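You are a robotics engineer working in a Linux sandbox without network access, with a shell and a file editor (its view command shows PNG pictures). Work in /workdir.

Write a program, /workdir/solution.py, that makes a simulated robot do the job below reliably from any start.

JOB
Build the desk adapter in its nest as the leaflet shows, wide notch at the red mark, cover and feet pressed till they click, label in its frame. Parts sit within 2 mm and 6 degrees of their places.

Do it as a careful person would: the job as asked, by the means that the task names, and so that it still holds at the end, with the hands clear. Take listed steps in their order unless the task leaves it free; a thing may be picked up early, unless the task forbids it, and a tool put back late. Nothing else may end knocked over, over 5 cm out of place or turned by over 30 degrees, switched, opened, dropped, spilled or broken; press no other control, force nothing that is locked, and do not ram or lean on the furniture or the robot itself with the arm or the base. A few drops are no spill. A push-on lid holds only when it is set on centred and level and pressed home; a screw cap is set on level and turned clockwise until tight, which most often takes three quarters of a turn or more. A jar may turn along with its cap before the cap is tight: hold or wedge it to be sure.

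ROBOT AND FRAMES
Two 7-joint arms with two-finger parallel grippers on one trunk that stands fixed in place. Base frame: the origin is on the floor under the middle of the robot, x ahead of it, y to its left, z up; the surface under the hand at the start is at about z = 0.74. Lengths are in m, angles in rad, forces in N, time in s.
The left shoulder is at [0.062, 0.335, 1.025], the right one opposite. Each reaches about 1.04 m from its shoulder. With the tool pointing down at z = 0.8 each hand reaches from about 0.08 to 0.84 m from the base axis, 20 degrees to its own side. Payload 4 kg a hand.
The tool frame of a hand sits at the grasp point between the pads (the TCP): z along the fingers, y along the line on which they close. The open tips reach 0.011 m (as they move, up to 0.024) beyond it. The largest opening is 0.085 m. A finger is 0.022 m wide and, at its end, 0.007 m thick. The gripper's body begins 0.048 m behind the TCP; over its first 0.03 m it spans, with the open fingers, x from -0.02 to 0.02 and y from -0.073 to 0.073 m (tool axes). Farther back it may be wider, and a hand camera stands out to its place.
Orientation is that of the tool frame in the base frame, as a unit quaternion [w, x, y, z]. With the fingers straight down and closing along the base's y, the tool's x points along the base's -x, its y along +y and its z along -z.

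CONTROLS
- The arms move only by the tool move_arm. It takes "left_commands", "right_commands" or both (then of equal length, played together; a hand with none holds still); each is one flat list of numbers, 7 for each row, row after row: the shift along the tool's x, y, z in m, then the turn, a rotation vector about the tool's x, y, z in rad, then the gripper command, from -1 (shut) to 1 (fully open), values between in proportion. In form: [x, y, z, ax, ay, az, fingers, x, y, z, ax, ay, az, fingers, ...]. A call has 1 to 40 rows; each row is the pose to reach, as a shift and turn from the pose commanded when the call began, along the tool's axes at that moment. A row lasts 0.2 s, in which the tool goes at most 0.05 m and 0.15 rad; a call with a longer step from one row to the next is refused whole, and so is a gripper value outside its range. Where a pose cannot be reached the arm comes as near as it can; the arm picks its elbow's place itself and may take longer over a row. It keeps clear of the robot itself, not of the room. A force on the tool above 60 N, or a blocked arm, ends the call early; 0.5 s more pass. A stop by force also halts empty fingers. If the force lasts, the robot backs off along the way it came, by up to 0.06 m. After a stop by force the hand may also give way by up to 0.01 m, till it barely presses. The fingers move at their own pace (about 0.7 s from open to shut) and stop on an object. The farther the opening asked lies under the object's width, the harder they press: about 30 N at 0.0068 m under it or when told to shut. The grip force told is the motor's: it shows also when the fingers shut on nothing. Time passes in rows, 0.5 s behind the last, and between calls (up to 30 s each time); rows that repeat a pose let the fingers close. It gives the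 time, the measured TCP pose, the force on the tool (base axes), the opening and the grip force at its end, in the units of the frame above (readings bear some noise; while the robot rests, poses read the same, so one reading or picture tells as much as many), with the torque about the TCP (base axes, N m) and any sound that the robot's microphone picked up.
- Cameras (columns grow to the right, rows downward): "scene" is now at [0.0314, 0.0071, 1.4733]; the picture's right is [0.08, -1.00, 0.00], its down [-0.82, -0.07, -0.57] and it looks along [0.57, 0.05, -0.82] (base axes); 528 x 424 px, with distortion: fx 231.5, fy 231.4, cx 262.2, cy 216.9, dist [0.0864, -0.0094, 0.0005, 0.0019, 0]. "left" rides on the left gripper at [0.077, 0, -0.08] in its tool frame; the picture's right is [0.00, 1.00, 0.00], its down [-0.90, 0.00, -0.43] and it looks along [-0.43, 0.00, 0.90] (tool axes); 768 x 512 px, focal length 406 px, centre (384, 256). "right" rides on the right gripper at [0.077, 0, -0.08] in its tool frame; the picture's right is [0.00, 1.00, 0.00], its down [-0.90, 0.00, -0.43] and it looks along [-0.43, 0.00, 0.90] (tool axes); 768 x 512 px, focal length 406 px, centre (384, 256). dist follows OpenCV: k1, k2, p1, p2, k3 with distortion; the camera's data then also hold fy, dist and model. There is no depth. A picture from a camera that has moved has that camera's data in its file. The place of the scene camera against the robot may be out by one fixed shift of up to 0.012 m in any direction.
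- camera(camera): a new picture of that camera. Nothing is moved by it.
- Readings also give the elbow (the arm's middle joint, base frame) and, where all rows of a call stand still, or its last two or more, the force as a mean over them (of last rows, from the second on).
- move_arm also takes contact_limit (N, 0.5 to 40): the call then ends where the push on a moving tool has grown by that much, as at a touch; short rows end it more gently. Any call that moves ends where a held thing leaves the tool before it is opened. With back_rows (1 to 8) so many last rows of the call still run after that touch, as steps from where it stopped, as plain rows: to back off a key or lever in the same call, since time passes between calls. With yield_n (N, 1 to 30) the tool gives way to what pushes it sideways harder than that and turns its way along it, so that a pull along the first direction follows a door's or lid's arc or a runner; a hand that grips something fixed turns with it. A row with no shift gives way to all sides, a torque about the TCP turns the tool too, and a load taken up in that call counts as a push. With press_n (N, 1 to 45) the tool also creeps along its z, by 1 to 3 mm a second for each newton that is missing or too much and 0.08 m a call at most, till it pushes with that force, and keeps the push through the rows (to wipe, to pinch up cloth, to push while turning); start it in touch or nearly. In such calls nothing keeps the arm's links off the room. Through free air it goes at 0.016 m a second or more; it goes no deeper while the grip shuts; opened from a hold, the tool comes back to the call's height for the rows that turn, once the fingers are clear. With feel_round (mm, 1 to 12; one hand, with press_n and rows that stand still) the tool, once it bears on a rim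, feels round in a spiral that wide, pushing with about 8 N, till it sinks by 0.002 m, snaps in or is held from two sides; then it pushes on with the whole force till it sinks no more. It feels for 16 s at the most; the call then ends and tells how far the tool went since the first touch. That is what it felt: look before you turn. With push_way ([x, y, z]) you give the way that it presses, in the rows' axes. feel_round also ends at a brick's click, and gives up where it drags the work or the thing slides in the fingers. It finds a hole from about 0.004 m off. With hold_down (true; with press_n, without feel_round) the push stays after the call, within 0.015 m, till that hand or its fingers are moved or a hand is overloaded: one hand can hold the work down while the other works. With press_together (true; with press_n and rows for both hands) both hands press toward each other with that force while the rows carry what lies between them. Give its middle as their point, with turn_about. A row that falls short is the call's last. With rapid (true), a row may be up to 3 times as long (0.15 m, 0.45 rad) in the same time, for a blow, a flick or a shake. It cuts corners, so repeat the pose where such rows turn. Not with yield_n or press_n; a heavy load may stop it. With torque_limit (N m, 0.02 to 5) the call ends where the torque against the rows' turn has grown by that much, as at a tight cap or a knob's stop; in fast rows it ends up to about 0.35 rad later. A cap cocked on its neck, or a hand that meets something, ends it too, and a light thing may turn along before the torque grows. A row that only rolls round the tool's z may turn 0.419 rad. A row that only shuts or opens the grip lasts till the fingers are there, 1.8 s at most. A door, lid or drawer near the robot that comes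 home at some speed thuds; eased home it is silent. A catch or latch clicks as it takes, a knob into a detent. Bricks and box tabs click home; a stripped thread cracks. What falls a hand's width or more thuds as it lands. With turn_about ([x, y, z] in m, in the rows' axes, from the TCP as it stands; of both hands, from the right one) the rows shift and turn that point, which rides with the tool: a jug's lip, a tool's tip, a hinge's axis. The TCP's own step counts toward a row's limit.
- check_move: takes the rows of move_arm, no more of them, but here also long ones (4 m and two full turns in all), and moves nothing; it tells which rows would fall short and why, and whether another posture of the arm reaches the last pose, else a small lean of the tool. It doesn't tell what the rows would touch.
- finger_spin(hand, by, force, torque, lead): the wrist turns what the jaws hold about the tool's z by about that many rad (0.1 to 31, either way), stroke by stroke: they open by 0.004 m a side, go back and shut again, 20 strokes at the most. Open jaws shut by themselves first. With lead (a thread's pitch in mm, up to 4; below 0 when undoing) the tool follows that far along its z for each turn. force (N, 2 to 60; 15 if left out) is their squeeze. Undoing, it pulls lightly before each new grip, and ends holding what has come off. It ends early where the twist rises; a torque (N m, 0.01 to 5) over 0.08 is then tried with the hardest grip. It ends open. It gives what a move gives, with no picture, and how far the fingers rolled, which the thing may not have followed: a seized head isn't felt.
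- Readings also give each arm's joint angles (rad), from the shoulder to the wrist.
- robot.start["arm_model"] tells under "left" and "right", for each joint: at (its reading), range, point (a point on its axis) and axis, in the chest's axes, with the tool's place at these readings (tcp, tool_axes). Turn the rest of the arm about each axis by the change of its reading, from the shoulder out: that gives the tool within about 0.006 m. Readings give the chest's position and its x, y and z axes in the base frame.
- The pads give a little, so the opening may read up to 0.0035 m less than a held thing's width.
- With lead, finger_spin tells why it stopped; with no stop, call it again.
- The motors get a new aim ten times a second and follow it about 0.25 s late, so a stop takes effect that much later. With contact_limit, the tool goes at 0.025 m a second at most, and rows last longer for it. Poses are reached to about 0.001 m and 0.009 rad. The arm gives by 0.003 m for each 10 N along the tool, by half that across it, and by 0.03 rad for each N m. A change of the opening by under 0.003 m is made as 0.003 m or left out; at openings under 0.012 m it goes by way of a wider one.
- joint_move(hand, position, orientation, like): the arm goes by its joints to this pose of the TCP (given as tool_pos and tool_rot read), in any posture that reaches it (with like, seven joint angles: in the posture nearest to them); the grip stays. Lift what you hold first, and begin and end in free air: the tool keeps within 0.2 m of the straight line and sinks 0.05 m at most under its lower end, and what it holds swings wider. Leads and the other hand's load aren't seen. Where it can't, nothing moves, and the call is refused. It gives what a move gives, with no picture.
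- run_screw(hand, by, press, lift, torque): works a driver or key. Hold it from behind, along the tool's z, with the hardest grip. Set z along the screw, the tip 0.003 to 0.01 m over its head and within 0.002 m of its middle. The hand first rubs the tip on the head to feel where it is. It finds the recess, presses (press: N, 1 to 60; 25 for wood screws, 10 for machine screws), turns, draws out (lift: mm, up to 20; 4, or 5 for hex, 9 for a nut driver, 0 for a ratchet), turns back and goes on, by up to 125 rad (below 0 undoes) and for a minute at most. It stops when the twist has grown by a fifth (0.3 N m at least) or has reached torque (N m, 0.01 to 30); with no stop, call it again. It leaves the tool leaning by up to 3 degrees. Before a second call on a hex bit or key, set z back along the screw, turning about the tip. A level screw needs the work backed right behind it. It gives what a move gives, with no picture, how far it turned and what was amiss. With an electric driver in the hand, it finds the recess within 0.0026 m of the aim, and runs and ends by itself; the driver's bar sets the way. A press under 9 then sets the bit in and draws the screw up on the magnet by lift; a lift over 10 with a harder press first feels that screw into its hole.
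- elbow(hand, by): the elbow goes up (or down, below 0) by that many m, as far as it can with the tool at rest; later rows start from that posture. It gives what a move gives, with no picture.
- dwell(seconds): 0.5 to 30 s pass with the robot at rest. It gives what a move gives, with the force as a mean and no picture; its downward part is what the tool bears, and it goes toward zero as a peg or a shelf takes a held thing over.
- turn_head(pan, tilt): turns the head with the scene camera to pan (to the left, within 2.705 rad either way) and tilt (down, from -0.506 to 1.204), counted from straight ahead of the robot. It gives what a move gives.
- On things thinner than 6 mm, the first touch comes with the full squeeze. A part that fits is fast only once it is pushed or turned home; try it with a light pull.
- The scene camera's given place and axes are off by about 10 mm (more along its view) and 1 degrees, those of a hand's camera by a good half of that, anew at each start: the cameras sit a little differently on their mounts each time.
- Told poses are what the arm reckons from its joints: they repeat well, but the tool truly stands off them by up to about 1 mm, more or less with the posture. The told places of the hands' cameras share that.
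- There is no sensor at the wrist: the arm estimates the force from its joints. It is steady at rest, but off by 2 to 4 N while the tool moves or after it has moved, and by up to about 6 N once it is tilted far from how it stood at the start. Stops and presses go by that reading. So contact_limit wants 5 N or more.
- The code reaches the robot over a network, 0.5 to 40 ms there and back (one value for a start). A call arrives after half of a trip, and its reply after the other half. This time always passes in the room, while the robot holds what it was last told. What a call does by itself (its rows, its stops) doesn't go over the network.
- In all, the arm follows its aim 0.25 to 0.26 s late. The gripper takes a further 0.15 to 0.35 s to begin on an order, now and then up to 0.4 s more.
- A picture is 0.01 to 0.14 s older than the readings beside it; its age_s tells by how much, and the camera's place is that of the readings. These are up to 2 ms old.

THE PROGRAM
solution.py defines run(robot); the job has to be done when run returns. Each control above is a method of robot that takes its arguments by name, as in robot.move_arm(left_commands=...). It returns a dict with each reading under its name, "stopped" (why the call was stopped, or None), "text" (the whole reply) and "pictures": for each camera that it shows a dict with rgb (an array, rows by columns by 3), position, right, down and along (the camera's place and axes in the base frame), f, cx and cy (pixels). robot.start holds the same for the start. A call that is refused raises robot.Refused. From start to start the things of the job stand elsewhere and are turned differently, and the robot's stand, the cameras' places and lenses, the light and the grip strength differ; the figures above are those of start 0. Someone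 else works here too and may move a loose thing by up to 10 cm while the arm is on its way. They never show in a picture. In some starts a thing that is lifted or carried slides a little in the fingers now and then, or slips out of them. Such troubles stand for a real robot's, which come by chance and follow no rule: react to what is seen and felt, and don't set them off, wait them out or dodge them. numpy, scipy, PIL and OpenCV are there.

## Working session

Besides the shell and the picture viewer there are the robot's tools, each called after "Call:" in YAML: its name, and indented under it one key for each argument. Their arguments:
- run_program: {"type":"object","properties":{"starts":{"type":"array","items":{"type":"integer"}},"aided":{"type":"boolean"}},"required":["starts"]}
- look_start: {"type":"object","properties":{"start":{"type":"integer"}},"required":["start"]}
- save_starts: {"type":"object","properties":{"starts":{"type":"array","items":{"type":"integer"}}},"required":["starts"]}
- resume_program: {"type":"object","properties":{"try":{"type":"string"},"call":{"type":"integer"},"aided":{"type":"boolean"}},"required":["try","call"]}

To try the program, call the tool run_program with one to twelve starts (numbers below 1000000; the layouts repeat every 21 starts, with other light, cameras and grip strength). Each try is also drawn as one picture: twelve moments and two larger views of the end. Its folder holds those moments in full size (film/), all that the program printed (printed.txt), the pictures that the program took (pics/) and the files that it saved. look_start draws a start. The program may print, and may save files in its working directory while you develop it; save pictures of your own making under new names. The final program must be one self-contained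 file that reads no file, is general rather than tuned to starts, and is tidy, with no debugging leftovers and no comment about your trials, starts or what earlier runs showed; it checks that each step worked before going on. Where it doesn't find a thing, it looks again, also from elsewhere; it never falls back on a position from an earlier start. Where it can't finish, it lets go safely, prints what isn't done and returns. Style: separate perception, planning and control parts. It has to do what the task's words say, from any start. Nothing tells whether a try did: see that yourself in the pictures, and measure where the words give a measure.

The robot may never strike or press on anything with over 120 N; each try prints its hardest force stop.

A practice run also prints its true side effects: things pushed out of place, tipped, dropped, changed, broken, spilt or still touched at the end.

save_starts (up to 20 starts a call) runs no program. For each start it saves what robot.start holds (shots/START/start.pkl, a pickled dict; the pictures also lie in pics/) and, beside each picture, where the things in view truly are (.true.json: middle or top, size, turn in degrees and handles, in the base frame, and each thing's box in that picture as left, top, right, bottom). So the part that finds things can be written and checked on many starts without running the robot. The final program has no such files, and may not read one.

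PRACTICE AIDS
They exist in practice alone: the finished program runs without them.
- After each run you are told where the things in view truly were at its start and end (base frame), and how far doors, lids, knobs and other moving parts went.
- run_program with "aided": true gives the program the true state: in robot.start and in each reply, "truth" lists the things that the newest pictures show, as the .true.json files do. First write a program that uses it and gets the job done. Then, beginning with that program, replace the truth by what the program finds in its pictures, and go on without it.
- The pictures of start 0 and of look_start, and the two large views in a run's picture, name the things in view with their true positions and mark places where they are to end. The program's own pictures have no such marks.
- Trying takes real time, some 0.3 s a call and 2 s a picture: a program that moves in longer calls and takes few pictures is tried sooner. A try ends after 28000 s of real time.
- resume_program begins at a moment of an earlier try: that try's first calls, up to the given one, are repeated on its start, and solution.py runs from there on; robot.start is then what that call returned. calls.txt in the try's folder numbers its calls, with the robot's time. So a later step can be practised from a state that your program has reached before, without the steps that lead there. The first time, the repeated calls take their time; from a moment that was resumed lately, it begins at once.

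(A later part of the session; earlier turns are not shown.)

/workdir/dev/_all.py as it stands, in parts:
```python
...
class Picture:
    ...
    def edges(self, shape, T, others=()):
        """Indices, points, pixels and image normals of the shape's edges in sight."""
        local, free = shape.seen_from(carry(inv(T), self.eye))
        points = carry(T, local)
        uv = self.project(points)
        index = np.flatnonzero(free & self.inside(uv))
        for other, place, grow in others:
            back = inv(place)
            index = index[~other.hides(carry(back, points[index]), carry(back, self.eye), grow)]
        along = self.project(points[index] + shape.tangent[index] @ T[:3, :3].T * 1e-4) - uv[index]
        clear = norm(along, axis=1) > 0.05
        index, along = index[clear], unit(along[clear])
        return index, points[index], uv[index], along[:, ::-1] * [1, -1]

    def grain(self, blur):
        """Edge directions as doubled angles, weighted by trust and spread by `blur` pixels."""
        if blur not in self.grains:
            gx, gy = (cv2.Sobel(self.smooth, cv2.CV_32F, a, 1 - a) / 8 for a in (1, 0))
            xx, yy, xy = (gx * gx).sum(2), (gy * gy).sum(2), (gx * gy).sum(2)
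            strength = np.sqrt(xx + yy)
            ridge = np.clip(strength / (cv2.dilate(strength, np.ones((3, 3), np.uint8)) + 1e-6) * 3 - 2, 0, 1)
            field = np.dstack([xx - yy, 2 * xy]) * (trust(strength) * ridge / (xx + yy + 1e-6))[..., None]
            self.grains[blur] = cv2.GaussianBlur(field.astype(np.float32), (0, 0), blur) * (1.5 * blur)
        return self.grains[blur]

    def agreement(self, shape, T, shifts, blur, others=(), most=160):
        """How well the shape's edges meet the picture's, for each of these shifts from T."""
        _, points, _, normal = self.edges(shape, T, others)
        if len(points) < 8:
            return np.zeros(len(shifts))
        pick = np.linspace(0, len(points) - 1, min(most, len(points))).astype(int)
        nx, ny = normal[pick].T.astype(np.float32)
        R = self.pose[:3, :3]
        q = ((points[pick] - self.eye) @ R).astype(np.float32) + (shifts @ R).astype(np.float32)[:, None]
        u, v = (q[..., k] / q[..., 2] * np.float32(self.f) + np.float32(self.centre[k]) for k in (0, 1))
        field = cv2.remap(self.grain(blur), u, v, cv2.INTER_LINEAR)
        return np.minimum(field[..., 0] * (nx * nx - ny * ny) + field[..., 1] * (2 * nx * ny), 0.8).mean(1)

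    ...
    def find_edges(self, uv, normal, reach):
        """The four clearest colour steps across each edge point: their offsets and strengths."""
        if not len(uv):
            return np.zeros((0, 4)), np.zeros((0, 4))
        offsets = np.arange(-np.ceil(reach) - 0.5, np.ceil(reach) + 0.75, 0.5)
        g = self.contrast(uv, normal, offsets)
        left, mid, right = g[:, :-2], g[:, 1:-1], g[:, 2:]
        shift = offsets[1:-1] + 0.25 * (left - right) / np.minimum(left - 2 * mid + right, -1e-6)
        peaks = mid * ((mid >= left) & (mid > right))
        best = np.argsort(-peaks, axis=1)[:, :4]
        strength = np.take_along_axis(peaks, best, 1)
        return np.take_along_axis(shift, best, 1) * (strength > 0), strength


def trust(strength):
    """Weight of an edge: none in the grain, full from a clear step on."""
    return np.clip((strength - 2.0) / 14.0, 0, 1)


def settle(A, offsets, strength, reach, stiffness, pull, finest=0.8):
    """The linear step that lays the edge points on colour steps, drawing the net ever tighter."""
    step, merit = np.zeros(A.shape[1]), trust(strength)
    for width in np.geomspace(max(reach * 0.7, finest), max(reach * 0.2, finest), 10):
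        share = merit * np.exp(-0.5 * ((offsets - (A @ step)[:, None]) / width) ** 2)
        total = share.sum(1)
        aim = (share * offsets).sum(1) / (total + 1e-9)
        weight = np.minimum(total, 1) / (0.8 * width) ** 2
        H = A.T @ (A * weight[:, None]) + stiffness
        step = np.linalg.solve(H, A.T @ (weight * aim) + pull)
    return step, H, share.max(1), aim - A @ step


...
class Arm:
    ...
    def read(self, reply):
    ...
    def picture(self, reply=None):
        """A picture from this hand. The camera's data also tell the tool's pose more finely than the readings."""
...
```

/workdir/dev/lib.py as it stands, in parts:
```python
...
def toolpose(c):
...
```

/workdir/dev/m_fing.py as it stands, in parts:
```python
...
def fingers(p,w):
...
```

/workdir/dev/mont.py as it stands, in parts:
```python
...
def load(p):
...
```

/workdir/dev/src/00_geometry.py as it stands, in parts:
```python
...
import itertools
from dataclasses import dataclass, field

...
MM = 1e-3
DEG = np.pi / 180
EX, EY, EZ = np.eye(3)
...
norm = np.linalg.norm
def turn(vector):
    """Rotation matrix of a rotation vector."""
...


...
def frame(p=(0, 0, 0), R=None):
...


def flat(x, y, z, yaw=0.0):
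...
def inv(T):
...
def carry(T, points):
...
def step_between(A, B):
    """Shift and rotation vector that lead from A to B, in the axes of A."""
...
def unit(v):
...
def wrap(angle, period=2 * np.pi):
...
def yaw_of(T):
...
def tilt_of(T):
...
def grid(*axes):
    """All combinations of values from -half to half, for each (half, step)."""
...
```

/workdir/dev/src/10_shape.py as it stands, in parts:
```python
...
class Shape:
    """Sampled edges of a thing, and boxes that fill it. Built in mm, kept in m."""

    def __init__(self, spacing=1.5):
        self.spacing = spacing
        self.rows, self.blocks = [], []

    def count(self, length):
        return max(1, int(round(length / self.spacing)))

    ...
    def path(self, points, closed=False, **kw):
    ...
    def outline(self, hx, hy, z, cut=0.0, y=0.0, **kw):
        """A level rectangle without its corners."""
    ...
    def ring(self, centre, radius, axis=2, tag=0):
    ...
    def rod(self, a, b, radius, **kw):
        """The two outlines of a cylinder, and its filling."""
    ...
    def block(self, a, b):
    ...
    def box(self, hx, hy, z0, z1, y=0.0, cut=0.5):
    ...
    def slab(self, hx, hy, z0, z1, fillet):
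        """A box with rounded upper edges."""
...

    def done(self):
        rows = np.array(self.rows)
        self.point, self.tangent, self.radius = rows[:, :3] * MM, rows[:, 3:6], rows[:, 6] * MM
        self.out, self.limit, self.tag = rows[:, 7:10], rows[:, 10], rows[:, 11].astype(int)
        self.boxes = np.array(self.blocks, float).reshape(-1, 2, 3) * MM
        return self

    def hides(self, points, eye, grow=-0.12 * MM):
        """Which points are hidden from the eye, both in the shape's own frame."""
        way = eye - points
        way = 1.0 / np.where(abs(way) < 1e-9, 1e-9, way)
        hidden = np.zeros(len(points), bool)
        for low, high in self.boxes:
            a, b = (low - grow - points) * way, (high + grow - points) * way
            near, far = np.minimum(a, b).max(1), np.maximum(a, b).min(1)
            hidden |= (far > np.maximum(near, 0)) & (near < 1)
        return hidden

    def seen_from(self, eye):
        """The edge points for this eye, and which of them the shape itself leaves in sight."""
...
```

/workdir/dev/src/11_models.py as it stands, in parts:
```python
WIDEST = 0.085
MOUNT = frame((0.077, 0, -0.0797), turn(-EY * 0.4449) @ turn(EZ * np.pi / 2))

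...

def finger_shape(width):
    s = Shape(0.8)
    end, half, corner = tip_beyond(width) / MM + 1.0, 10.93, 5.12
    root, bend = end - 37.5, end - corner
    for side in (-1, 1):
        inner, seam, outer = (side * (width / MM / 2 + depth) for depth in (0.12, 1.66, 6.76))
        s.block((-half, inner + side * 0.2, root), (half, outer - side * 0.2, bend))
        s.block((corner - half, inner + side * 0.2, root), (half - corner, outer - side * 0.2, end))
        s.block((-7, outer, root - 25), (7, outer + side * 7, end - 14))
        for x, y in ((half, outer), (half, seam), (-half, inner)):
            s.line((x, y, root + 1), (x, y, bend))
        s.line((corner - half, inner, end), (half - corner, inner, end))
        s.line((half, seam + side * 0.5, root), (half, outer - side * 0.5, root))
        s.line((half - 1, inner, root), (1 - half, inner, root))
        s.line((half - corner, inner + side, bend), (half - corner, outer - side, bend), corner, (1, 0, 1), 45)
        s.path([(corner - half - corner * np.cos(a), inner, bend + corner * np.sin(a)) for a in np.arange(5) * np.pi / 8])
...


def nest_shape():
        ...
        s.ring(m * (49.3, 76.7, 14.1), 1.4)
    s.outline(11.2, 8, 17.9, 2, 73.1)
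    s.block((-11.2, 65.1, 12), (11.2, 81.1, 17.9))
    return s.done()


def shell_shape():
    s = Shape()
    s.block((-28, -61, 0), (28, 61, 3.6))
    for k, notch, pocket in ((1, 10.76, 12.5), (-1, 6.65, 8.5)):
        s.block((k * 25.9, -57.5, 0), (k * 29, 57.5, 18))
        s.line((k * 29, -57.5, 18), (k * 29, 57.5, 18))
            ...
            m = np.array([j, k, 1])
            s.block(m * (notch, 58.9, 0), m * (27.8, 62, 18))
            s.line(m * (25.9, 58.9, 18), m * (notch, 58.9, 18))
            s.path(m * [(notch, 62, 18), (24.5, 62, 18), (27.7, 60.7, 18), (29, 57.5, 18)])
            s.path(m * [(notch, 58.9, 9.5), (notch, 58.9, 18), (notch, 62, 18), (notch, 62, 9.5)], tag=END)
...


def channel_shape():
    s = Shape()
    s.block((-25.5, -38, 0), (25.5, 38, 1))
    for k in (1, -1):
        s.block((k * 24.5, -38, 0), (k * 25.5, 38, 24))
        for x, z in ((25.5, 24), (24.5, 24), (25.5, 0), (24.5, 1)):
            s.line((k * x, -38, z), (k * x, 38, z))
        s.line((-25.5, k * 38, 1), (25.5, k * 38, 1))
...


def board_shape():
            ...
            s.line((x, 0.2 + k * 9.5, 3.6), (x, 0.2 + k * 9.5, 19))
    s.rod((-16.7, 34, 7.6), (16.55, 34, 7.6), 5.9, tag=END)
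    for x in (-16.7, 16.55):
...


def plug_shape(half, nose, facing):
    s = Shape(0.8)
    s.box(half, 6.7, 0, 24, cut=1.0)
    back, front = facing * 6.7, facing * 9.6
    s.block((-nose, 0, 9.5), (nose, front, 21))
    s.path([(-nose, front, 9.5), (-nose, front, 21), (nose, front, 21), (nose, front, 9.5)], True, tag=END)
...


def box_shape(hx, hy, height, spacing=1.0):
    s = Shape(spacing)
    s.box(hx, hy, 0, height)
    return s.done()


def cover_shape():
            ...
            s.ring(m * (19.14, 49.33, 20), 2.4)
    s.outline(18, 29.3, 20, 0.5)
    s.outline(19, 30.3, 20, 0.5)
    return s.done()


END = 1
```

View /workdir/dev/v.png

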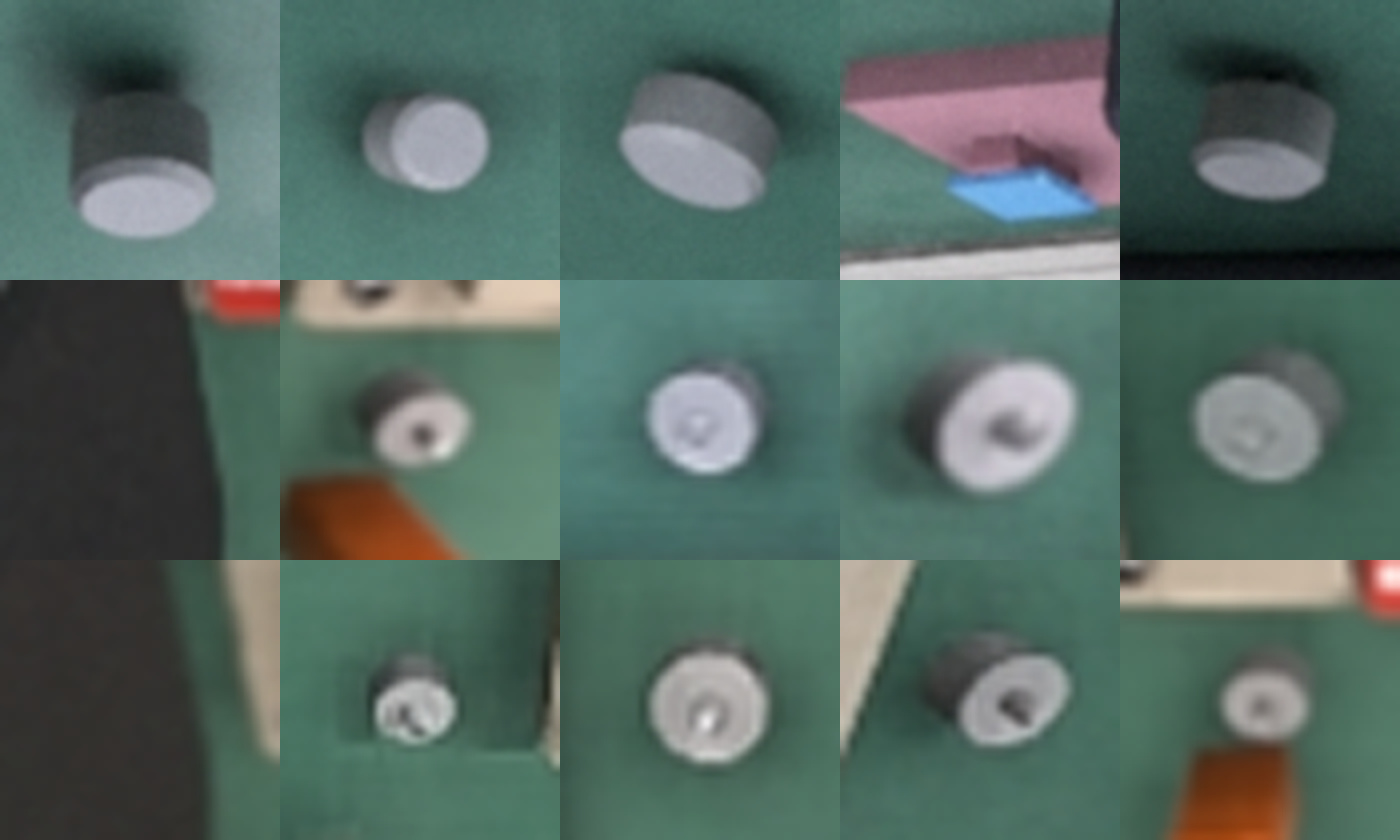

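```bash
cd /workdir/dev; python - <<'EOF'
p='src/10_shape.py'; s=open(p).read()
s=s.replace('''"""Sampled edges of a thing, and boxes that fill it. Built in mm, kept in m."""''','''"""Sampled edges of a thing, boxes that fill it and spots of its colours. Built in mm, kept in m."""''')
s=s.replace("self.rows, self.blocks = [], []","self.rows, self.blocks, self.dabs = [], [], []")
s=s.replace('''    def done(self):
''','''    def paint(self, tint, a, b, count=3):
        """Spots of this tint, spread over the face from corner a to corner b."""
        shares = (np.arange(count) + 0.5) / count
        for point in itertools.product(*([p] if p == q else p + (q - p) * shares for p, q in zip(a, b))):
            self.dabs.append((point, tint))

    def paint_box(self, tint, hx, hy, height):
        for x, y, z in ((-hx, -hy, 0), (hx, hy, height)):
            self.paint(tint, (x, -hy, 0), (x, hy, height), 2)
            self.paint(tint, (-hx, y, 0), (hx, y, height), 2)
            self.paint(tint, (-hx, -hy, z), (hx, hy, z))

    def done(self):
        self.spots = np.array([point for point, _ in self.dabs], float).reshape(-1, 3) * MM
        self.tints = np.array([tint for _, tint in self.dabs])
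''')
s=s.replace('''        self.boxes = np.array(self.blocks, float).reshape(-1, 2, 3) * MM
''','''        self.boxes = np.array(self.blocks, float).reshape(-1, 2, 3) * MM
        self.bounds = np.array([self.boxes[:, 0].min(0), self.boxes[:, 1].max(0)])
        self.corners = np.array(list(itertools.product(*self.bounds.T)))
''')
s=s.replace('''        way = eye - points
        way = 1.0 / np.where(abs(way) < 1e-9, 1e-9, way)
        hidden = np.zeros(len(points), bool)
        for low, high in self.boxes:
            a, b = (low - grow - points) * way, (high + grow - points) * way
            near, far = np.minimum(a, b).max(1), np.maximum(a, b).min(1)
            hidden |= (far > np.maximum(near, 0)) & (near < 1)
        return hidden
''','''        near, far = 0.0, 1.0
        for k in range(3):
            way = eye[k] - points[:, k, None]
            way = 1.0 / np.where(abs(way) < 1e-9, 1e-9, way)
            a, b = ((self.boxes[:, end, k] + margin - points[:, k, None]) * way for end, margin in enumerate((-grow, grow)))
            near, far = np.maximum(near, np.minimum(a, b)), np.minimum(far, np.maximum(a, b))
        return (far > near).any(1)
''')
open(p,'w').write(s)

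p='src/11_models.py'; s=open(p).read()
s=s.replace("\n\nEND = 1\n","")
s=s.replace("WIDEST = 0.085\n","END = 1  # tags the edges that tell one end of a thing from the other\nWIDEST = 0.085\n")
s=s.replace('''        s.block((-7, outer, root - 25), (7, outer + side * 7, end - 14))
''','''        s.block((-7, outer, root), (7, outer + side * 6, end - 14))
        s.block((-half, inner + side * 2, root - 30), (half - 1, outer + side * 25, root - 1))
''')
s=s.replace('''    s.outline(11.2, 8, 17.9, 2, 73.1)
    s.block((-11.2, 65.1, 12), (11.2, 81.1, 17.9))
''','''    s.outline(11.2, 8, 17.9, 2, 73.1, tag=END)
    s.block((-11.2, 65.1, 12), (11.2, 81.1, 17.9))
    s.paint('red', (-9, 67, 17.9), (9, 79, 17.9))
    s.paint('beige', (-11, -81, 12), (11, -65, 12), 2)
    s.paint('beige', (-58, -74, 12), (58, 74, 12), 6)
''')
s=s.replace('''    s.block((-28, -61, 0), (28, 61, 3.6))
''','''    s.block((-28, -61, 0), (28, 61, 3.6))
    s.paint('dark', (-25, -38, 3.6), (25, 38, 3.6), 4)
''')
s=s.replace('''            s.block(m * (notch, 58.9, 0), m * (27.8, 62, 18))
''','''            s.block(m * (notch, 58.9, 0), m * (27.8, 62, 18))
            s.paint('dark', m * (15, 48, 14.1), m * (27, 60, 14.1), 2)
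''')
s=s.replace('''    s.block((-25.5, -38, 0), (25.5, 38, 1))
''','''    s.block((-25.5, -38, 0), (25.5, 38, 1))
    s.paint('amber', (-24.5, -38, 1), (24.5, 38, 1), 5)
''')
s=s.replace('''        s.block((k * 24.5, -38, 0), (k * 25.5, 38, 24))
''','''        s.block((k * 24.5, -38, 0), (k * 25.5, 38, 24))
        s.paint('amber', (k * 24.5, -38, 1), (k * 24.5, 38, 24))
''')
s=s.replace('''    s.rod((-16.7, 34, 7.6)''','''    s.paint('yellow', (-17, -9, 21), (17, 9, 21), 4)
    for k in (1, -1):
        s.paint('yellow', (-8, k * 13.3, 17.4), (8, k * 13.3, 17.4), 2)
    s.paint('brown', (-16, 30, 13.5), (16, 38, 13.5))
    s.rod((-16.7, 34, 7.6)''')
s=s.replace('''def plug_shape(half, nose, facing):
    s = Shape(0.8)
    s.box(half, 6.7, 0, 24, cut=1.0)
    back, front = facing * 6.7, facing * 9.6
''','''def plug_shape(tint, half, nose, facing):
    s = Shape(0.8)
    s.box(half, 6.7, 0, 24, cut=1.0)
    s.paint_box(tint, half, 6.7, 24)
    back, front = facing * 6.7, facing * 9.6
    s.paint(tint, (-nose, -back, 9.5), (nose, -back, 21))
    s.paint('dark', (-nose, front, 9.5), (nose, front, 21))
    s.paint('dark', (-nose, facing * 8.3, 21), (nose, facing * 8.3, 21), 6)
''')
s=s.replace('''def box_shape(hx, hy, height, spacing=1.0):
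    s = Shape(spacing)
    s.box(hx, hy, 0, height)
    return s.done()
''','''def box_shape(tint, hx, hy, height):
    s = Shape(1.0)
    s.box(hx, hy, 0, height)
    s.paint_box(tint, hx, hy, height)
    return s.done()


def foot_shape():
    s = Shape(0.6)
    s.rod((0, 0, 4), (0, 0, 11), 6.5)
    s.rod((0, 0, 0), (0, 0, 4), 1.8, tag=END)
    s.block((-3.9, -3.9, 4), (3.9, 3.9, 12))
    s.ring((0, 0, 0), 1.8, tag=END)
    s.ring((0, 0, 4.1), 6.45)
    s.ring((0, 0, 11.4), 6.25)
    s.paint('grey', (-4.5, -4.5, 12), (4.5, 4.5, 12))
    s.paint('grey', (-5, -5, 4), (5, 5, 4), 4)
    for a in np.arange(12) * np.pi / 6:
        x, y = 6.5 * np.cos(a), 6.5 * np.sin(a)
        s.paint('grey', (x, y, 4), (x, y, 11), 2)
    return s.done()


def label_shape():
    s = Shape(1.0)
    s.block((-17, -28, 0), (17, 28, 0.4))
    s.outline(17, 28, 0.4, 0.5)
    s.paint('white', (-19, -31, 0.4), (19, 31, 0.4), 5)
    return s.done()


def feeder_shape():
    s = Shape(2.5)
    s.slab(60, 55, 0, 75, 3)
    s.block((-50, -63, 73), (50, -55, 75))
    s.line((-50, -63, 75), (50, -63, 75), tag=END)
    s.paint('slate', (-60, -20, 75), (60, 55, 75), 5)
    for k in (1, -1):
        s.paint('slate', (k * 22, -55, 75), (k * 60, -20, 75), 2)
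    s.paint('white', (-15, -53, 75.4), (15, -33, 75.4), 2)
    return s.done()
''')
s=s.replace('''    s.outline(18, 29.3, 20, 0.5)
''','''    s.paint('dark', (-29, -62, 20), (29, 62, 20), 6)
    s.outline(18, 29.3, 20, 0.5)
''')
open(p,'w').write(s)
EOF
cat > src/12_kinds.py <<'EOF'
@dataclass(eq=False)
class Kind:
    """A kind of thing: how it looks and how it may lie."""
    name: str
    shape: Shape
    tint: str
    face: tuple  # half sizes and height of the face that shows the tint from above, in m
    alike: int = 1  # in how many turns about its own z it is the same; 0 if it is round
    stand: float = 0.0  # height over the bench at which it is offered
    tumbles: tuple = ()  # other ways in which it can lie, as turns about its own x and y in degrees


def sizes(*millimetres):
    return tuple(value * MM for value in millimetres)


ON_ANY_SIDE = ((90, 0), (-90, 0), (0, 90), (0, -90), (180, 0))
NEST = Kind('nest', nest_shape(), 'beige', sizes(58, 86, 12))
FEEDER = Kind('label feeder', feeder_shape(), 'slate', sizes(60, 55, 75))
SHELL = Kind('lower shell', shell_shape(), 'dark', sizes(29, 62, 12))
CHANNEL = Kind('shield channel', channel_shape(), 'amber', sizes(24, 38, 4), alike=2)
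BOARD = Kind('circuit board', board_shape(), 'yellow', sizes(17, 15, 21))
BLOCK = Kind('output block', plug_shape('orange', 8, 5.6, -1), 'orange', sizes(8, 6.7, 24), tumbles=ON_ANY_SIDE)
INLET = Kind('inlet', plug_shape('grey', 12, 9.3, 1), 'grey', sizes(12, 6.7, 24), tumbles=ON_ANY_SIDE)
PAD = Kind('thermal pad', box_shape('blue', 12, 12, 3), 'blue', sizes(12, 12, 3), alike=4, stand=0.018)
CAN = Kind('shield can', box_shape('copper', 19.5, 17.5, 24), 'copper', sizes(19.5, 17.5, 24), alike=2)
COVER = Kind('cover', cover_shape(), 'dark', sizes(29, 62, 20))
FOOT = Kind('rubber foot', foot_shape(), 'grey', sizes(6, 6, 12), alike=0, tumbles=((180, 0), (90, 0), (41.6, 0)))
LABEL = Kind('label', label_shape(), 'white', sizes(17, 28, 0.4), alike=2, stand=0.0752)

# Ranges of lightness, redness and blueness, as logarithms against the green mat's, with grey at zero.
TINTS = {
    'mat': ((-0.9, 0.5), (-0.9, -0.2), (-0.4, 0.0)),
    'dark': ((-3.0, -0.15), (-0.15, 0.08), (-0.03, 0.22)),
    'slate': ((-0.8, 0.1), (-0.1, 0.02), (0.02, 0.14)),
    'grey': ((-0.25, 0.65), (-0.07, 0.05), (-0.04, 0.08)),
    'white': ((0.2, 1.2), (-0.12, 0.1), (-0.12, 0.08)),
    'beige': ((0.05, 0.9), (-0.03, 0.12), (-0.2, -0.06)),
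    'red': ((-1.2, 0.7), (0.17, 1.6), (-0.2, 0.2)),
    'brown': ((-1.5, 0.2), (0.1, 0.8), (-0.5, 0.0)),
    'pink': ((-0.5, 0.4), (0.22, 0.38), (0.0, 0.14)),
    'blue': ((-0.2, 0.7), (-0.6, -0.25), (0.1, 0.4)),
    'yellow': ((0.15, 1.0), (-0.08, 0.12), (-1.6, -0.45)),
    'amber': ((-0.7, 0.5), (0.2, 0.45), (-1.7, -0.6)),
    'orange': ((-0.8, 0.5), (0.48, 0.85), (-1.4, -0.4)),
    'copper': ((-1.1, 0.6), (0.25, 0.53), (-0.62, -0.3)),
}
EOF
cat > src/20_vision.py <<'EOF'
# ====================================================================================== Perception


class Picture:
    """One picture of a hand camera, with the poses of tool and camera in the base frame."""

    def __init__(self, data, tool, mount, width):
        self.rgb, self.tool, self.pose = data['rgb'], tool, tool @ mount
        self.f, self.centre = data['f'], np.array([data['cx'], data['cy']]) - 0.5
        self.size = np.array(self.rgb.shape[1::-1])
        self.smooth = cv2.GaussianBlur(self.rgb.astype(np.float32), (0, 0), 0.7)
        self.fingers = finger_shape(round(width, 4))
        self.grains, self.likenesses = {}, {}

    @property
    def eye(self):
        return self.pose[:3, 3]

    def project(self, points):
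        q = (points - self.eye) @ self.pose[:3, :3]
        return q[..., :2] / np.maximum(q[..., 2:], 1e-3) * self.f + self.centre

    def inside(self, uv, margin=4):
        return ((uv > margin) & (uv < self.size - 1 - margin)).all(-1)

    def in_sight(self, points, others=()):
        """Which points are in the picture, and hidden by none of the `others`: (shape, pose, margin)."""
        free = self.inside(self.project(points))
        for shape, T, margin in others:
            back = inv(T)
            free[free] = ~shape.hides(carry(back, points[free]), carry(back, self.eye), margin)
        return free

    @cached_property
    def colours(self):
        """Lightness, redness and blueness of each pixel, balanced on the green mat."""
        some = self.smooth[::5, ::5].reshape(-1, 3)
        green = some[(some[:, 1] > 1.2 * some[:, 0]) & (some[:, 1] > 0.98 * some[:, 2]) & (some[:, 1] > 40)]
        mat = np.median(green, 0) if len(green) > 100 else np.array([83, 126, 110])
        r, g, b = cv2.split(np.log((self.smooth + 10) / (mat + 10)).astype(np.float32))
        return g, r - g - 0.375, b - g - 0.14

    @cached_property
    def open_view(self):
        """1 where the hand's own fingers leave the view free."""
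        free = np.ones(self.rgb.shape[:2], np.float32)
        for low, high in self.fingers.boxes:
            corners = np.array(list(itertools.product(*zip(low - 0.7 * MM, high + 0.7 * MM))))
            cv2.fillConvexPoly(free, cv2.convexHull(self.project(carry(self.tool, corners)).astype(np.int32)), 0)
        return free

    def likeness(self, tint):
        """From 0 to 1, how well each pixel has this tint."""
        if tint not in self.likenesses:
            outside = [np.maximum(low - value, value - high) / fade
                       for value, (low, high), fade in zip(self.colours, TINTS[tint], (0.2, 0.07, 0.06))]
            self.likenesses[tint] = np.clip(1 - np.maximum.reduce(outside), 0, 1) * self.open_view
        return self.likenesses[tint]

    def look_up(self, image, points):
        """The image's values at a table of points in the room."""
        uv = self.project(points).astype(np.float32)
        return cv2.remap(image, uv[..., 0], uv[..., 1], cv2.INTER_LINEAR)

    def edges(self, shape, T, others=()):
        """Indices, points, pixels and image normals of the shape's edges in sight."""
        local, free = shape.seen_from(carry(inv(T), self.eye))
        index = np.flatnonzero(free)
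        if shape is not self.fingers:
            others = [(self.fingers, self.tool, 0.6 * MM), *others]
        index = index[self.in_sight(carry(T, local[index]), others)]
        points = carry(T, local[index])
        uv = self.project(points)
        along = self.project(points + shape.tangent[index] @ T[:3, :3].T * 1e-4) - uv
        clear = norm(along, axis=1) > 0.03
        return index[clear], points[clear], uv[clear], unit(along[clear])[:, ::-1] * [1, -1]

    def grain(self, blur):
        """Edge directions as doubled angles, weighted by trust and spread by `blur` pixels."""
        if blur not in self.grains:
            gx, gy = (cv2.Sobel(self.smooth, cv2.CV_32F, a, 1 - a) / 8 for a in (1, 0))
            xx, yy, xy = (gx * gx).sum(2), (gy * gy).sum(2), (gx * gy).sum(2)
            strength = np.sqrt(xx + yy)
            ridge = np.clip(strength / (cv2.dilate(strength, np.ones((3, 3), np.uint8)) + 1e-6) * 3 - 2, 0, 1)
            directions = np.dstack([xx - yy, 2 * xy]) * (trust(strength) * ridge / (xx + yy + 1e-6))[..., None]
            self.grains[blur] = cv2.GaussianBlur(directions.astype(np.float32), (0, 0), blur) * (1.5 * blur)
        return self.grains[blur]

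    def agreement(self, shape, T, shifts, blur, others=(), most=160):
        """How well the shape's edges meet the picture's, for each of these shifts from T."""
        _, points, _, normal = self.edges(shape, T, others)
        if len(points) < 8:
            return np.zeros(len(shifts))
        pick = np.linspace(0, len(points) - 1, min(most, len(points))).astype(int)
        nx, ny = normal[pick].T
        found = self.look_up(self.grain(blur), points[pick] + shifts[:, None])
        return np.minimum(found[..., 0] * (nx * nx - ny * ny) + found[..., 1] * (2 * nx * ny), 0.8).mean(1)

    def find_edges(self, uv, normal, reach):
        """The four clearest colour steps across each edge point: their offsets and strengths."""
        if not len(uv):
            return np.zeros((0, 4)), np.zeros((0, 4))
        steps = np.arange(-np.ceil(reach) - 1, np.ceil(reach) + 1.25, 0.5)
        line, along = uv[:, None] + steps[:, None] * normal[:, None], (normal[:, ::-1] * [1, -1])[:, None]
        colour = sum(cv2.remap(self.smooth, (line + k * along).astype(np.float32), None, cv2.INTER_CUBIC,
                               borderMode=cv2.BORDER_REPLICATE) for k in (-1.3, 0, 1.3)) / 3
        contrast = norm(colour[:, 2:] - colour[:, :-2], axis=2)
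        left, mid, right = contrast[:, :-2], contrast[:, 1:-1], contrast[:, 2:]
        offset = steps[2:-2] + 0.25 * (left - right) / np.minimum(left - 2 * mid + right, -1e-6)
        peaks = mid * ((mid >= left) & (mid > right))
        best = np.argsort(-peaks, axis=1)[:, :4]
        strength = np.take_along_axis(peaks, best, 1)
        return np.take_along_axis(offset, best, 1) * (strength > 0), strength

    def tint_shares(self, shape, T, others=()):
        """For each of the shape's colour spots in sight, how well the picture has its tint."""
        points = carry(T, shape.spots)
        free = self.in_sight(points, [(shape, T, -0.2 * MM), (self.fingers, self.tool, MM), *others])
        return np.array([self.look_up(self.likeness(tint), point[None, None])[0, 0]
                         for point, tint in zip(points[free], shape.tints[free])])


def trust(strength):
    """Weight of an edge: none in the grain, full from a clear step on."""
    return np.clip((strength - 2.0) / 14.0, 0, 1)


def settle(A, offsets, strength, reach, stiffness, pull, finest=0.8):
    """The linear step that lays the edge points on colour steps, drawing the net ever tighter."""
    step, merit = np.zeros(A.shape[1]), trust(strength)
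    for width in np.geomspace(max(reach * 0.7, finest), max(reach * 0.2, finest), 10):
        share = merit * np.exp(-0.5 * ((offsets - (A @ step)[:, None]) / width) ** 2)
        total = share.sum(1)
        aim = (share * offsets).sum(1) / (total + 1e-9)
        weight = np.minimum(total, 1) / (0.8 * width) ** 2
        H = A.T @ (A * weight[:, None]) + stiffness
        step = np.linalg.solve(H, A.T @ (weight * aim) + pull)
    return step, H, share.max(1)


class Fit:
    """A shape's pose as the pictures show it; `match` is the share of its edges that were found.

    `slack` tells how far it may stray from `expected` in shifts and turns about the axes of `pivot`.
    """

    def __init__(self, shape, T, pictures, slack, reaches=(5, 2), others=(), pivot=None, expected=None):
        stiffness = np.diag(1.0 / np.asarray(slack, float) ** 2)
        pivot = frame(T[:3, 3]) if pivot is None else pivot
        expected = T if expected is None else expected
        self.T, self.match, self.spread = T, 0.0, np.asarray(slack, float)
        self.shares, self.tags = np.zeros(0), np.zeros(0)
        for reach in reaches:
            rows = [self.measure(shape, picture, reach, others, pivot) for picture in pictures]
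            A, offsets, strength, index = (np.concatenate(part) for part in zip(*rows))
            if len(A) < 8:
                self.match = 0.0
                return
            pull = -stiffness @ step_between(pivot, self.T @ inv(expected) @ pivot)
            step, H, self.shares = settle(A, offsets, strength, reach, stiffness, pull)
            self.T = pivot @ frame(step[:3], turn(step[3:])) @ inv(pivot) @ self.T
            self.match, self.spread, self.tags = self.shares.mean(), np.sqrt(np.diag(np.linalg.inv(H))), shape.tag[index]

    def measure(self, shape, picture, reach, others, pivot):
        index, points, uv, normal = picture.edges(shape, self.T, others)
        q = (points - picture.eye) @ picture.pose[:3, :3]
        push = np.c_[normal, -(normal * q[:, :2]).sum(1) / q[:, 2]] * (picture.f / q[:, 2:])
        push = push @ picture.pose[:3, :3].T @ pivot[:3, :3]
        return np.c_[push, np.cross(carry(inv(pivot), points), push)], *picture.find_edges(uv, normal, reach), index


def camera_mount(picture):
    """Where the camera truly sits on the tool, from where it sees the fingers; None if it can't tell."""
    shifts = grid(*[(0.021, 0.0015)] * 3) @ picture.tool[:3, :3].T
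    start = frame(shifts[picture.agreement(picture.fingers, picture.tool, shifts, 3.0, most=100).argmax()])
    fit = Fit(picture.fingers, start @ picture.tool, [picture], [0.008] * 3 + [0.012] * 3, (10, 5, 3, 2))
    return inv(fit.T) @ picture.pose if fit.match > 0.6 else None
EOF
cat > src/21_find.py <<'EOF'
BENCH = np.array([(0.22, -0.56), (0.92, 0.60)])  # the stretch that is searched
ON_BENCH = (6 * MM, 6 * MM, 0.8 * MM, 0.004, 0.004, 0.1)


@dataclass(eq=False)
class Thing:
    """A thing as last seen. `margin` is how much better this way round fitted than any other."""
    kind: Kind
    T: np.ndarray
    score: float = 1.0
    margin: float = 1.0

    @property
    def middle(self):
        return carry(self.T, self.kind.shape.bounds.mean(0))


def resting(kind, level, tumble=(0, 0)):
    """The pose of a thing that lies this way up at this level, with its middle over the origin."""
    R = turn(EX * tumble[0] * DEG + EY * tumble[1] * DEG)
    shape = kind.shape
    solid = np.array([corner for box in shape.boxes for corner in itertools.product(*box.T)])
    points = (shape.point[shape.radius == 0] if kind.alike == 0 else solid) @ R.T
    return frame((*-(R @ [0, 0, shape.bounds[1, 2] / 2])[:2], level - points[:, 2].min()), R)


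def bench_cells(cell, height):
    xs, ys = (np.arange(low, high, cell) for low, high in BENCH.T)
    return np.stack(np.broadcast_arrays(xs[:, None], ys, height), -1)


def patches(picture, tint, half, height, most):
    """Middles of the patches of this tint that have about this size, if they lie at this height."""
    cell = min(half) / 2.5
    cells = bench_cells(cell, height)
    view = picture.look_up(picture.likeness(tint), cells)
    wide = 2 * int(2 * max(half) / cell) + 3
    score = cv2.GaussianBlur(view, (0, 0), 1.5) - 0.8 * cv2.blur(view, (wide, wide))
    peaks = np.argwhere((score >= cv2.dilate(score, np.ones((7, 7), np.uint8))) & (score > 0.15))
    return [cells[i, j] for i, j in sorted(peaks, key=lambda p: -score[tuple(p)])[:most]]


def by_colour(picture, kind, rest, half, near):
    """The pose near this point in which the thing covers its tint and no more, and how well it does."""
    shape, cell = kind.shape, min(half) / 4
    own = (shape.tints == kind.tint) & ~shape.hides(shape.spots, carry(inv(rest), rest[:3, 3] + EZ), -0.2 * MM)
    inner = carry(rest, shape.spots[own])
    rim = np.array([p for p in grid((1, 0.5), (1, 0.5)) if abs(p).max() == 1]) * (np.array(half) + 1.5 * cell + MM)
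    rims = [np.c_[rim, np.full(len(rim), z)] for z in (near[2], carry(rest, shape.corners)[:, 2].min())]
    span = max(half) - min(half) + 2 * cell
    places = np.c_[grid((span, cell), (span, cell)) + near[:2], np.zeros(len(grid((span, cell))) ** 2)][:, None]
    like, best = picture.likeness(kind.tint), (-1.0, None)
    count = 1 if kind.alike == 0 and abs(rest[2, 2]) > 0.99 else int(np.pi * max(half) / cell)
    for yaw in np.arange(count) * np.pi / count:
        R = turn(EZ * yaw).T
        seen = picture.look_up(picture.open_view, places + inner @ R).sum(1)
        covered = picture.look_up(like, places + inner @ R).sum(1) / np.maximum(seen, 0.7 * len(inner))
        spilt = np.minimum(*(picture.look_up(like, places + points @ R) for points in rims)).mean(1)
        k = np.argmax(covered - 1.5 * spilt)
        if covered[k] - 1.5 * spilt[k] > best[0]:
            best = covered[k] - 1.5 * spilt[k], flat(*places[k, 0], yaw) @ rest
    return best


def turned(T, yaw, about):
    """T turned about the upright through a point."""
    return flat(*about, yaw) @ frame(-np.asarray(about)) @ T


def by_edges(picture, shape, T, span, swivel, slack=ON_BENCH, others=()):
    """Fits a shape that stands within `span` m and `swivel` rad of T."""
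    middle = carry(T, shape.bounds.mean(0))
    pixel = norm(middle - picture.eye) / picture.f
    blur = 1.5 if span < 8 * pixel else 3.0
    step = blur * pixel
    shifts = np.c_[grid((span, step), (span, step)), np.zeros(len(grid((span, step))) ** 2)]
    best = -1.0, T
    for yaw in grid((swivel, max(1.5 * step / norm(shape.bounds[1, :2]), swivel / 4, 1e-3)))[:, 0]:
        guess = turned(T, yaw, middle)
        scores = picture.agreement(shape, guess, shifts, blur, others)
        if scores.max() > best[0]:
            best = scores.max(), frame(shifts[scores.argmax()]) @ guess
    return Fit(shape, best[1], [picture], slack, (1.5 * blur + 1, 2), others)


def judge(picture, kind, T, others=()):
    """The thing fitted near T, scored by edges and colours."""
    fit = by_edges(picture, kind.shape, T, min(kind.face[:2]) / 3 + MM, 0.14 * bool(kind.alike), others=others)
    shares = picture.tint_shares(kind.shape, fit.T, others)
    seen = picture.in_sight(carry(fit.T, kind.shape.corners)).mean()
    return Thing(kind, fit.T, (fit.match + shares.mean()) / 2 * min(1, seen + 0.4) if len(shares) > 3 else 0.0)


def find(picture, kind, level, tumbles=((0, 0),), most=4, others=()):
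    """The things of this kind that the picture shows standing at this level, best first."""
    things = []
    for tumble in tumbles:
        rest = resting(kind, level, tumble)
        corners = carry(rest, kind.shape.corners)
        *half, height = kind.face if tumble == (0, 0) else (*corners.max(0)[:2], corners[:, 2].max() - level)
        for near in patches(picture, kind.tint, half, level + height, most):
            cover, T = by_colour(picture, kind, rest, half, near)
            if cover < 0.3:
                continue
            ways = 1 if kind.alike in (0, 4) and tumble[0] % 180 == 0 else 4 if max(half) < 1.3 * min(half) else 2
            middle = carry(T, EZ * kind.shape.bounds[1, 2] / 2)
            for k in range(ways if tumble != (0, 0) else max(1, ways // max(kind.alike, 1))):
                things.append(judge(picture, kind, turned(T, 2 * np.pi * k / ways, middle), others))
    return best_of(things)


def best_of(things):
    """Keeps the best reading of each thing, with its lead over the best reading that differs from it."""
    kept = []
    for thing in sorted(things, key=lambda t: -t.score):
        rival = next((k for k in kept if norm((k.middle - thing.middle)[:2]) < 1.5 * min(k.kind.face[:2])), None)
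        if rival is None:
            kept.append(thing)
        elif twist_between(thing.kind, rival.T, thing.T) > 0.5:
            rival.margin = min(rival.margin, rival.score - thing.score)
    return kept


def twist_between(kind, A, B):
    """The angle between two poses, but for turns that leave the thing the same."""
    D = inv(A) @ B
    return np.hypot(tilt_of(D), wrap(yaw_of(D), 2 * np.pi / kind.alike) if kind.alike else 0)
EOF
sed -i 's/^from dataclasses import dataclass, field/from dataclasses import dataclass\nfrom functools import cached_property, lru_cache/' src/00_geometry.py
sed -i 's/^def finger_shape/@lru_cache(64)\ndef finger_shape/' src/11_models.py
cat > data.py <<'EOF'
from lib import *
def truths(n):
    out=[]
    for c in('scene','left','right'):
        for t in json.load(open(f'/workdir/shots/{n}/pics/000_{c}.true.json'))['things']:
            if not any(t['name']==o['name'] and t['centre']==o['centre'] for o in out): out.append(t)
    return out
STARTS=sorted(int(n) for n in os.listdir('/workdir/shots'))
def startpics(n):
    s=pickle.load(open(f'/workdir/shots/{n}/start.pkl','rb')); f=f'/workdir/shots/{n}/mount.pk'
    P=[Picture(s['pictures'][k],toolpose(s['pictures'][k]),MOUNT,0.0851) for k in('left','right')]
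    if not os.path.exists(f): pickle.dump([camera_mount(p) for p in P],open(f,'wb'))
    for p,m in zip(P,pickle.load(open(f,'rb'))): p.pose=p.tool@m
    return P
def lp(f):
    d=pickle.load(open(f,'rb')); c=d['pictures'][d['side']]; p=Picture(c,toolpose(c),MOUNT,d['last'][d['side']+'_width']); p.pose=p.tool@camera_mount(p); return p
NAMES={'lower shell':SHELL,'shield channel':CHANNEL,'finished circuit board':BOARD,'grey inlet':INLET,'orange output block':BLOCK,'blue thermal pad':PAD,'copper shield can':CAN,'rating label':LABEL,'desk adapter cover':COVER,'rubber foot':FOOT,'label feeder':FEEDER}
def tpose(t):
    k=NAMES.get(t['name']); T=flat(*t['centre'][:2],t['foot_top_z'][0],t['yaw']*DEG)
    if k is INLET: T=T@frame((0,-0.00145,0))
    if k is BLOCK: T=T@frame((0,0.00145,0))
    if k is FEEDER: T=T@frame((0,0.004,0))
    if k is FOOT and t['tilt']==180: T=T@frame((0,0,0.012),turn(EX*np.pi))
    return k,T
EOF
cat > t_find.py <<'EOF'
from data import *
kinds=[k for k in list(NAMES.values())+[NEST] if len(sys.argv)<2 or any(a in k.name for a in sys.argv[1:])]
R={k:[] for k in kinds}; FP={k:[] for k in kinds}; tm={k:0 for k in kinds}
for n in STARTS[:24]:
    tr=[tpose(t) for t in truths(n)]
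    for i,p in enumerate(startpics(n)):
        for k in kinds:
            t0=time.time(); F=find(p,k,0.74+k.stand,most=8 if k is FOOT else 4); tm[k]+=time.time()-t0; used=set()
            for kk,T in tr:
                if kk is not k: continue
                vis=p.in_sight(carry(T,k.shape.corners),[(p.fingers,p.tool,0.003)]+[(FEEDER.shape,U,0) for q,U in tr if q is FEEDER and k not in(FEEDER,LABEL)]).mean()
                m=[f for f in F if norm((f.T-T)[:2,3])<0.02]; used|=set(m)
                if vis==1: R[k].append((n,i,m[0].score,m[0].margin,norm((m[0].T-T)[:2,3])*1e3,(m[0].T-T)[2,3]*1e3,twist_between(k,T,m[0].T)/DEG) if m else (n,i,0,0,0,0,0))
            FP[k]+=[(round(float(f.score),2),n,i,*f.T[:2,3].round(3).tolist())+((round(float(f.margin),2),round(float(yaw_of(f.T)/DEG))) if k is NEST else ()) for f in F if f not in used]
for k in kinds:
    a=np.array(R[k]).reshape(-1,7); ok=a[a[:,2]>0]
    print(k.name,len(a),'missed',a[a[:,2]==0][:,:2].astype(int).tolist(),'t',round(tm[k]/48,2))
    if len(ok): print('   score',np.percentile(ok[:,2],[0,10,50]).round(2),'margin',np.percentile(ok[:,3],[0,10,50]).round(2),'err',np.percentile(ok[:,4],[50,90,100]).round(1),'dz',np.percentile(ok[:,5],[10,50,90]).round(1),'twist',np.median(ok[:,6]).round(1),'wrong',[(int(r[0]),int(r[1]),round(float(r[3]),2),int(r[6])) for r in ok if r[6]>8])
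    print('   FP',len(FP[k]),sorted(FP[k])[::-1][:5] if k is not NEST else sorted(FP[k])[::-1][::3])
EOF
rm -f ../shots/*/mount.pk; time python t_find.py
```

```text
lower shell 27 missed [] t 0.29
   score [0.74 0.81 0.9 ] margin [0.02 0.03 0.04] err [1.2 2.  2.5] dz [-1.5 -0.5  0.1] twist 0.4 wrong []
   FP 150 [(0.7, 13, 0, 0.542, 0.162), (0.69, 9, 0, 0.594, 0.198), (0.69, 1, 0, 0.614, 0.128), (0.68, 17, 0, 0.458, 0.086), (0.68, 16, 0, 0.588, 0.163)]
shield channel 20 missed [[14, 1], [22, 0]] t 0.03
   score [0.43 0.61 0.76] margin [1. 1. 1.] err [ 1.4  7.4 17.1] dz [-1.6 -0.7  0.8] twist 0.6 wrong []
   FP 11 [(0.52, 9, 1, 0.736, -0.254), (0.52, 4, 1, 0.422, 0.059), (0.5, 20, 0, 0.735, -0.203), (0.49, 2, 0, 0.526, -0.098), (0.41, 22, 0, 0.732, -0.217)]
circuit board 24 missed [] t 0.16
   score [0.48 0.71 0.88] margin [0.05 0.16 0.2 ] err [2.  4.2 5.8] dz [-0.4  1.   2.3] twist 0.5 wrong [(8, 1, 0.05, 21), (17, 1, 0.19, 9)]
   FP 85 [(0.71, 5, 0, 0.672, 0.572), (0.65, 17, 0, 0.725, 0.477), (0.59, 1, 0, 0.721, 0.431), (0.57, 10, 0, 0.675, 0.428), (0.56, 18, 0, 0.727, 0.522)]
inlet 29 missed [] t 0.11
   score [0.54 0.6  0.67] margin [0.01 0.03 0.14] err [1.4 2.3 3.9] dz [-1.1 -0.5  0.2] twist 1.0 wrong [(3, 1, 0.01, 179), (11, 0, 0.01, 177), (15, 1, 0.04, 177)]
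   FP 165 [(0.7, 6, 0, 0.922, -0.118), (0.66, 7, 1, 0.93, 0.088), (0.66, 6, 1, 0.866, -0.155), (0.65, 5, 1, 0.582, -0.416), (0.64, 4, 1, 0.607, -0.329)]
output block 28 missed [] t 0.07
   score [0.38 0.55 0.63] margin [0.   0.01 0.06] err [1.4 2.5 2.9] dz [-0.9 -0.1  0.6] twist 48.4 wrong [(0, 1, 0.05, 97), (1, 1, 0.07, 90), (2, 1, 0.03, 101), (3, 1, 0.01, 90), (10, 1, 0.02, 25), (13, 0, 0.03, 83), (14, 1, 0.0, 101), (15, 0, 0.18, 87), (15, 1, 0.14, 87), (16, 0, 0.12, 105), (16, 1, 0.12, 80), (17, 0, 0.14, 71), (17, 1, 0.07, 99), (19, 1, 0.03, 85), (21, 1, 0.06, 76)]
   FP 77 [(0.65, 19, 0, 0.476, -0.047), (0.62, 19, 0, 0.459, -0.053), (0.58, 5, 1, 0.756, 0.125), (0.57, 6, 1, 0.75, -0.183), (0.56, 10, 1, 0.726, -0.135)]
thermal pad 34 missed [] t 0.01
   score [0.66 0.68 0.71] margin [1. 1. 1.] err [1.6 3.1 4.9] dz [-0.8 -0.2  0.2] twist 0.6 wrong []
   FP 0 []
shield can 24 missed [] t 0.02
   score [0.66 0.69 0.71] margin [0.01 0.08 0.19] err [1.7 3.1 4. ] dz [-3.1 -2.2 -1.2] twist 0.5 wrong []
   FP 15 [(0.36, 8, 0, 0.713, -0.022), (0.36, 5, 0, 0.645, -0.099), (0.27, 22, 0, 0.739, -0.194), (0.26, 17, 0, 0.656, -0.142), (0.26, 14, 1, 0.863, -0.118)]
label 22 missed [] t 0.07
   score [0.96 0.98 0.98] margin [1. 1. 1.] err [1.8 3.3 4.2] dz [2.  2.5 3.5] twist 0.4 wrong []
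   FP 167 [(0.91, 11, 1, 0.733, 0.089), (0.9, 6, 1, 0.74, 0.039), (0.88, 14, 1, 0.746, 0.135), (0.85, 7, 1, 0.75, 0.136), (0.85, 2, 0, 0.725, 0.519)]
cover 25 missed [] t 0.23
   score [0.83 0.85 0.9 ] margin [0. 0. 0.] err [1.1 1.7 2.1] dz [-2.  -1.3 -1. ] twist 0.5 wrong [(4, 0, 0.0, 179), (6, 0, 0.0, 179), (10, 0, 0.0, 179), (13, 0, 0.0, 179), (17, 0, 0.0, 179), (18, 1, 0.0, 179), (25, 0, 0.0, 179)]
   FP 154 [(0.76, 7, 1, 0.557, 0.023), (0.74, 6, 1, 0.537, -0.355), (0.72, 17, 1, 0.465, -0.073), (0.72, 14, 1, 0.581, -0.017), (0.71, 18, 1, 0.71, -0.059)]
rubber foot 103 missed [] t 0.05
   score [0.56 0.64 0.73] margin [1. 1. 1.] err [1.3 2.7 4.3] dz [-0.7 -0.4 -0.2] twist 0.1 wrong [(4, 1, 1.0, 179), (10, 0, 1.0, 179), (10, 1, 1.0, 179), (11, 0, 1.0, 179), (17, 1, 1.0, 179), (20, 0, 1.0, 179), (20, 1, 1.0, 179), (25, 0, 1.0, 179)]
   FP 245 [(0.89, 20, 0, 0.514, 0.312), (0.86, 20, 0, 0.511, 0.323), (0.84, 7, 0, 0.51, 0.55), (0.8, 6, 0, 0.611, 0.453), (0.78, 21, 1, 0.745, 0.028)]
label feeder 15 missed [] t 0.16
   score [0.67 0.84 0.86] margin [0.01 0.07 0.12] err [1.8 3.7 7.2] dz [-4.5 -3.  -2.4] twist 0.4 wrong [(15, 0, 0.01, 89)]
   FP 103 [(0.82, 11, 1, 0.816, -0.323), (0.76, 20, 1, 0.799, -0.47), (0.7, 4, 1, 0.661, -0.371), (0.69, 22, 1, 0.669, -0.476), (0.68, 7, 1, 0.675, -0.276)]
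nest 0 missed [] t 0.14
   FP 130 [(0.94, 18, 0, 0.658, 0.084, 0.18, -90), (0.92, 6, 0, 0.611, -0.015, 0.15, -90), (0.91, 21, 1, 0.609, 0.082, 0.13, -90), (0.91, 8, 0, 0.609, 0.134, 0.18, -90), (0.9, 5, 1, 0.611, 0.135, 0.14, -90), (0.89, 18, 1, 0.66, 0.084, 0.16, -90), (0.89, 10, 0, 0.611, -0.015, 0.17, -90), (0.88, 20, 1, 0.609, -0.013, 0.18, -90), (0.88, 9, 0, 0.608, 0.084, 0.14, -90), (0.87, 15, 1, 0.609, 0.087, 0.13, -90), (0.87, 11, 0, 0.61, 0.134, 0.19, -90), (0.87, 3, 1, 0.66, 0.086, 0.18, -90), (0.86, 22, 1, 0.661, -0.017, 0.18, -90), (0.85, 19, 1, 0.658, 0.034, 0.18, -90), (0.83, 14, 1, 0.61, 0.134, 0.18, -90), (0.81, 10, 1, 0.61, -0.013, 0.14, -90), (0.65, 3, 0, 0.887, -0.02, 0.2, 155), (0.59, 20, 1, 0.885, -0.063, 0.15, -76), (0.57, 7, 0, 0.88, 0.373, 0.19, -73), (0.55, 0, 1, 0.89, 0.05, 0.15, 94), (0.53, 22, 1, 0.904, 0.197, 0.09, 1), (0.53, 17, 1, 0.92, -0.095, 0.0, -82), (0.53, 0, 0, 0.887, 0.065, 0.2, -102), (0.51, 18, 0, 0.921, 0.246, 0.14, -81), (0.51, 12, 0, 0.835, -0.011, 0.19, 160), (0.5, 12, 1, 0.87, 0.197, 0.03, 179), (0.5, 5, 1, 0.856, 0.15, 0.06, 58), (0.48, 2, 1, 0.862, 0.011, 0.15, 9), (0.47, 0, 0, 0.86, 0.343, 0.03, -87), (0.45, 4, 1, 0.896, 0.181, 0.09, -127), (0.43, 7, 0, 0.885, 0.098, 0.09, -96), (0.42, 20, 0, 0.885, -0.032, 0.0, -35), (0.42, 3, 0, 0.915, 0.261, 0.01, 176), (0.41, 4, 1, 0.924, -0.049, 0.0, -69), (0.4, 13, 0, 0.904, 0.162, 0.01, 1), (0.39, 16, 0, 0.91, 0.1, 0.02, 6), (0.39, 7, 1, 0.821, 0.225, 0.0, -170), (0.37, 21, 1, 0.829, 0.336, 0.01, -17), (0.36, 15, 0, 0.962, 0.051, 0.09, -71), (0.34, 21, 0, 0.871, 0.109, 0.02, -86), (0.32, 15, 1, 0.825, 0.325, 0.03, 2), (0.28, 25, 1, 0.83, 0.236, 0.03, 152), (0.24, 20, 0, 0.821, 0.527, 0.03, -57), (0.12, 3, 0, 0.448, 0.37, 0.01, -78)]
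real	1m16.481s
user	1m12.033s
sys	0m4.560s
```

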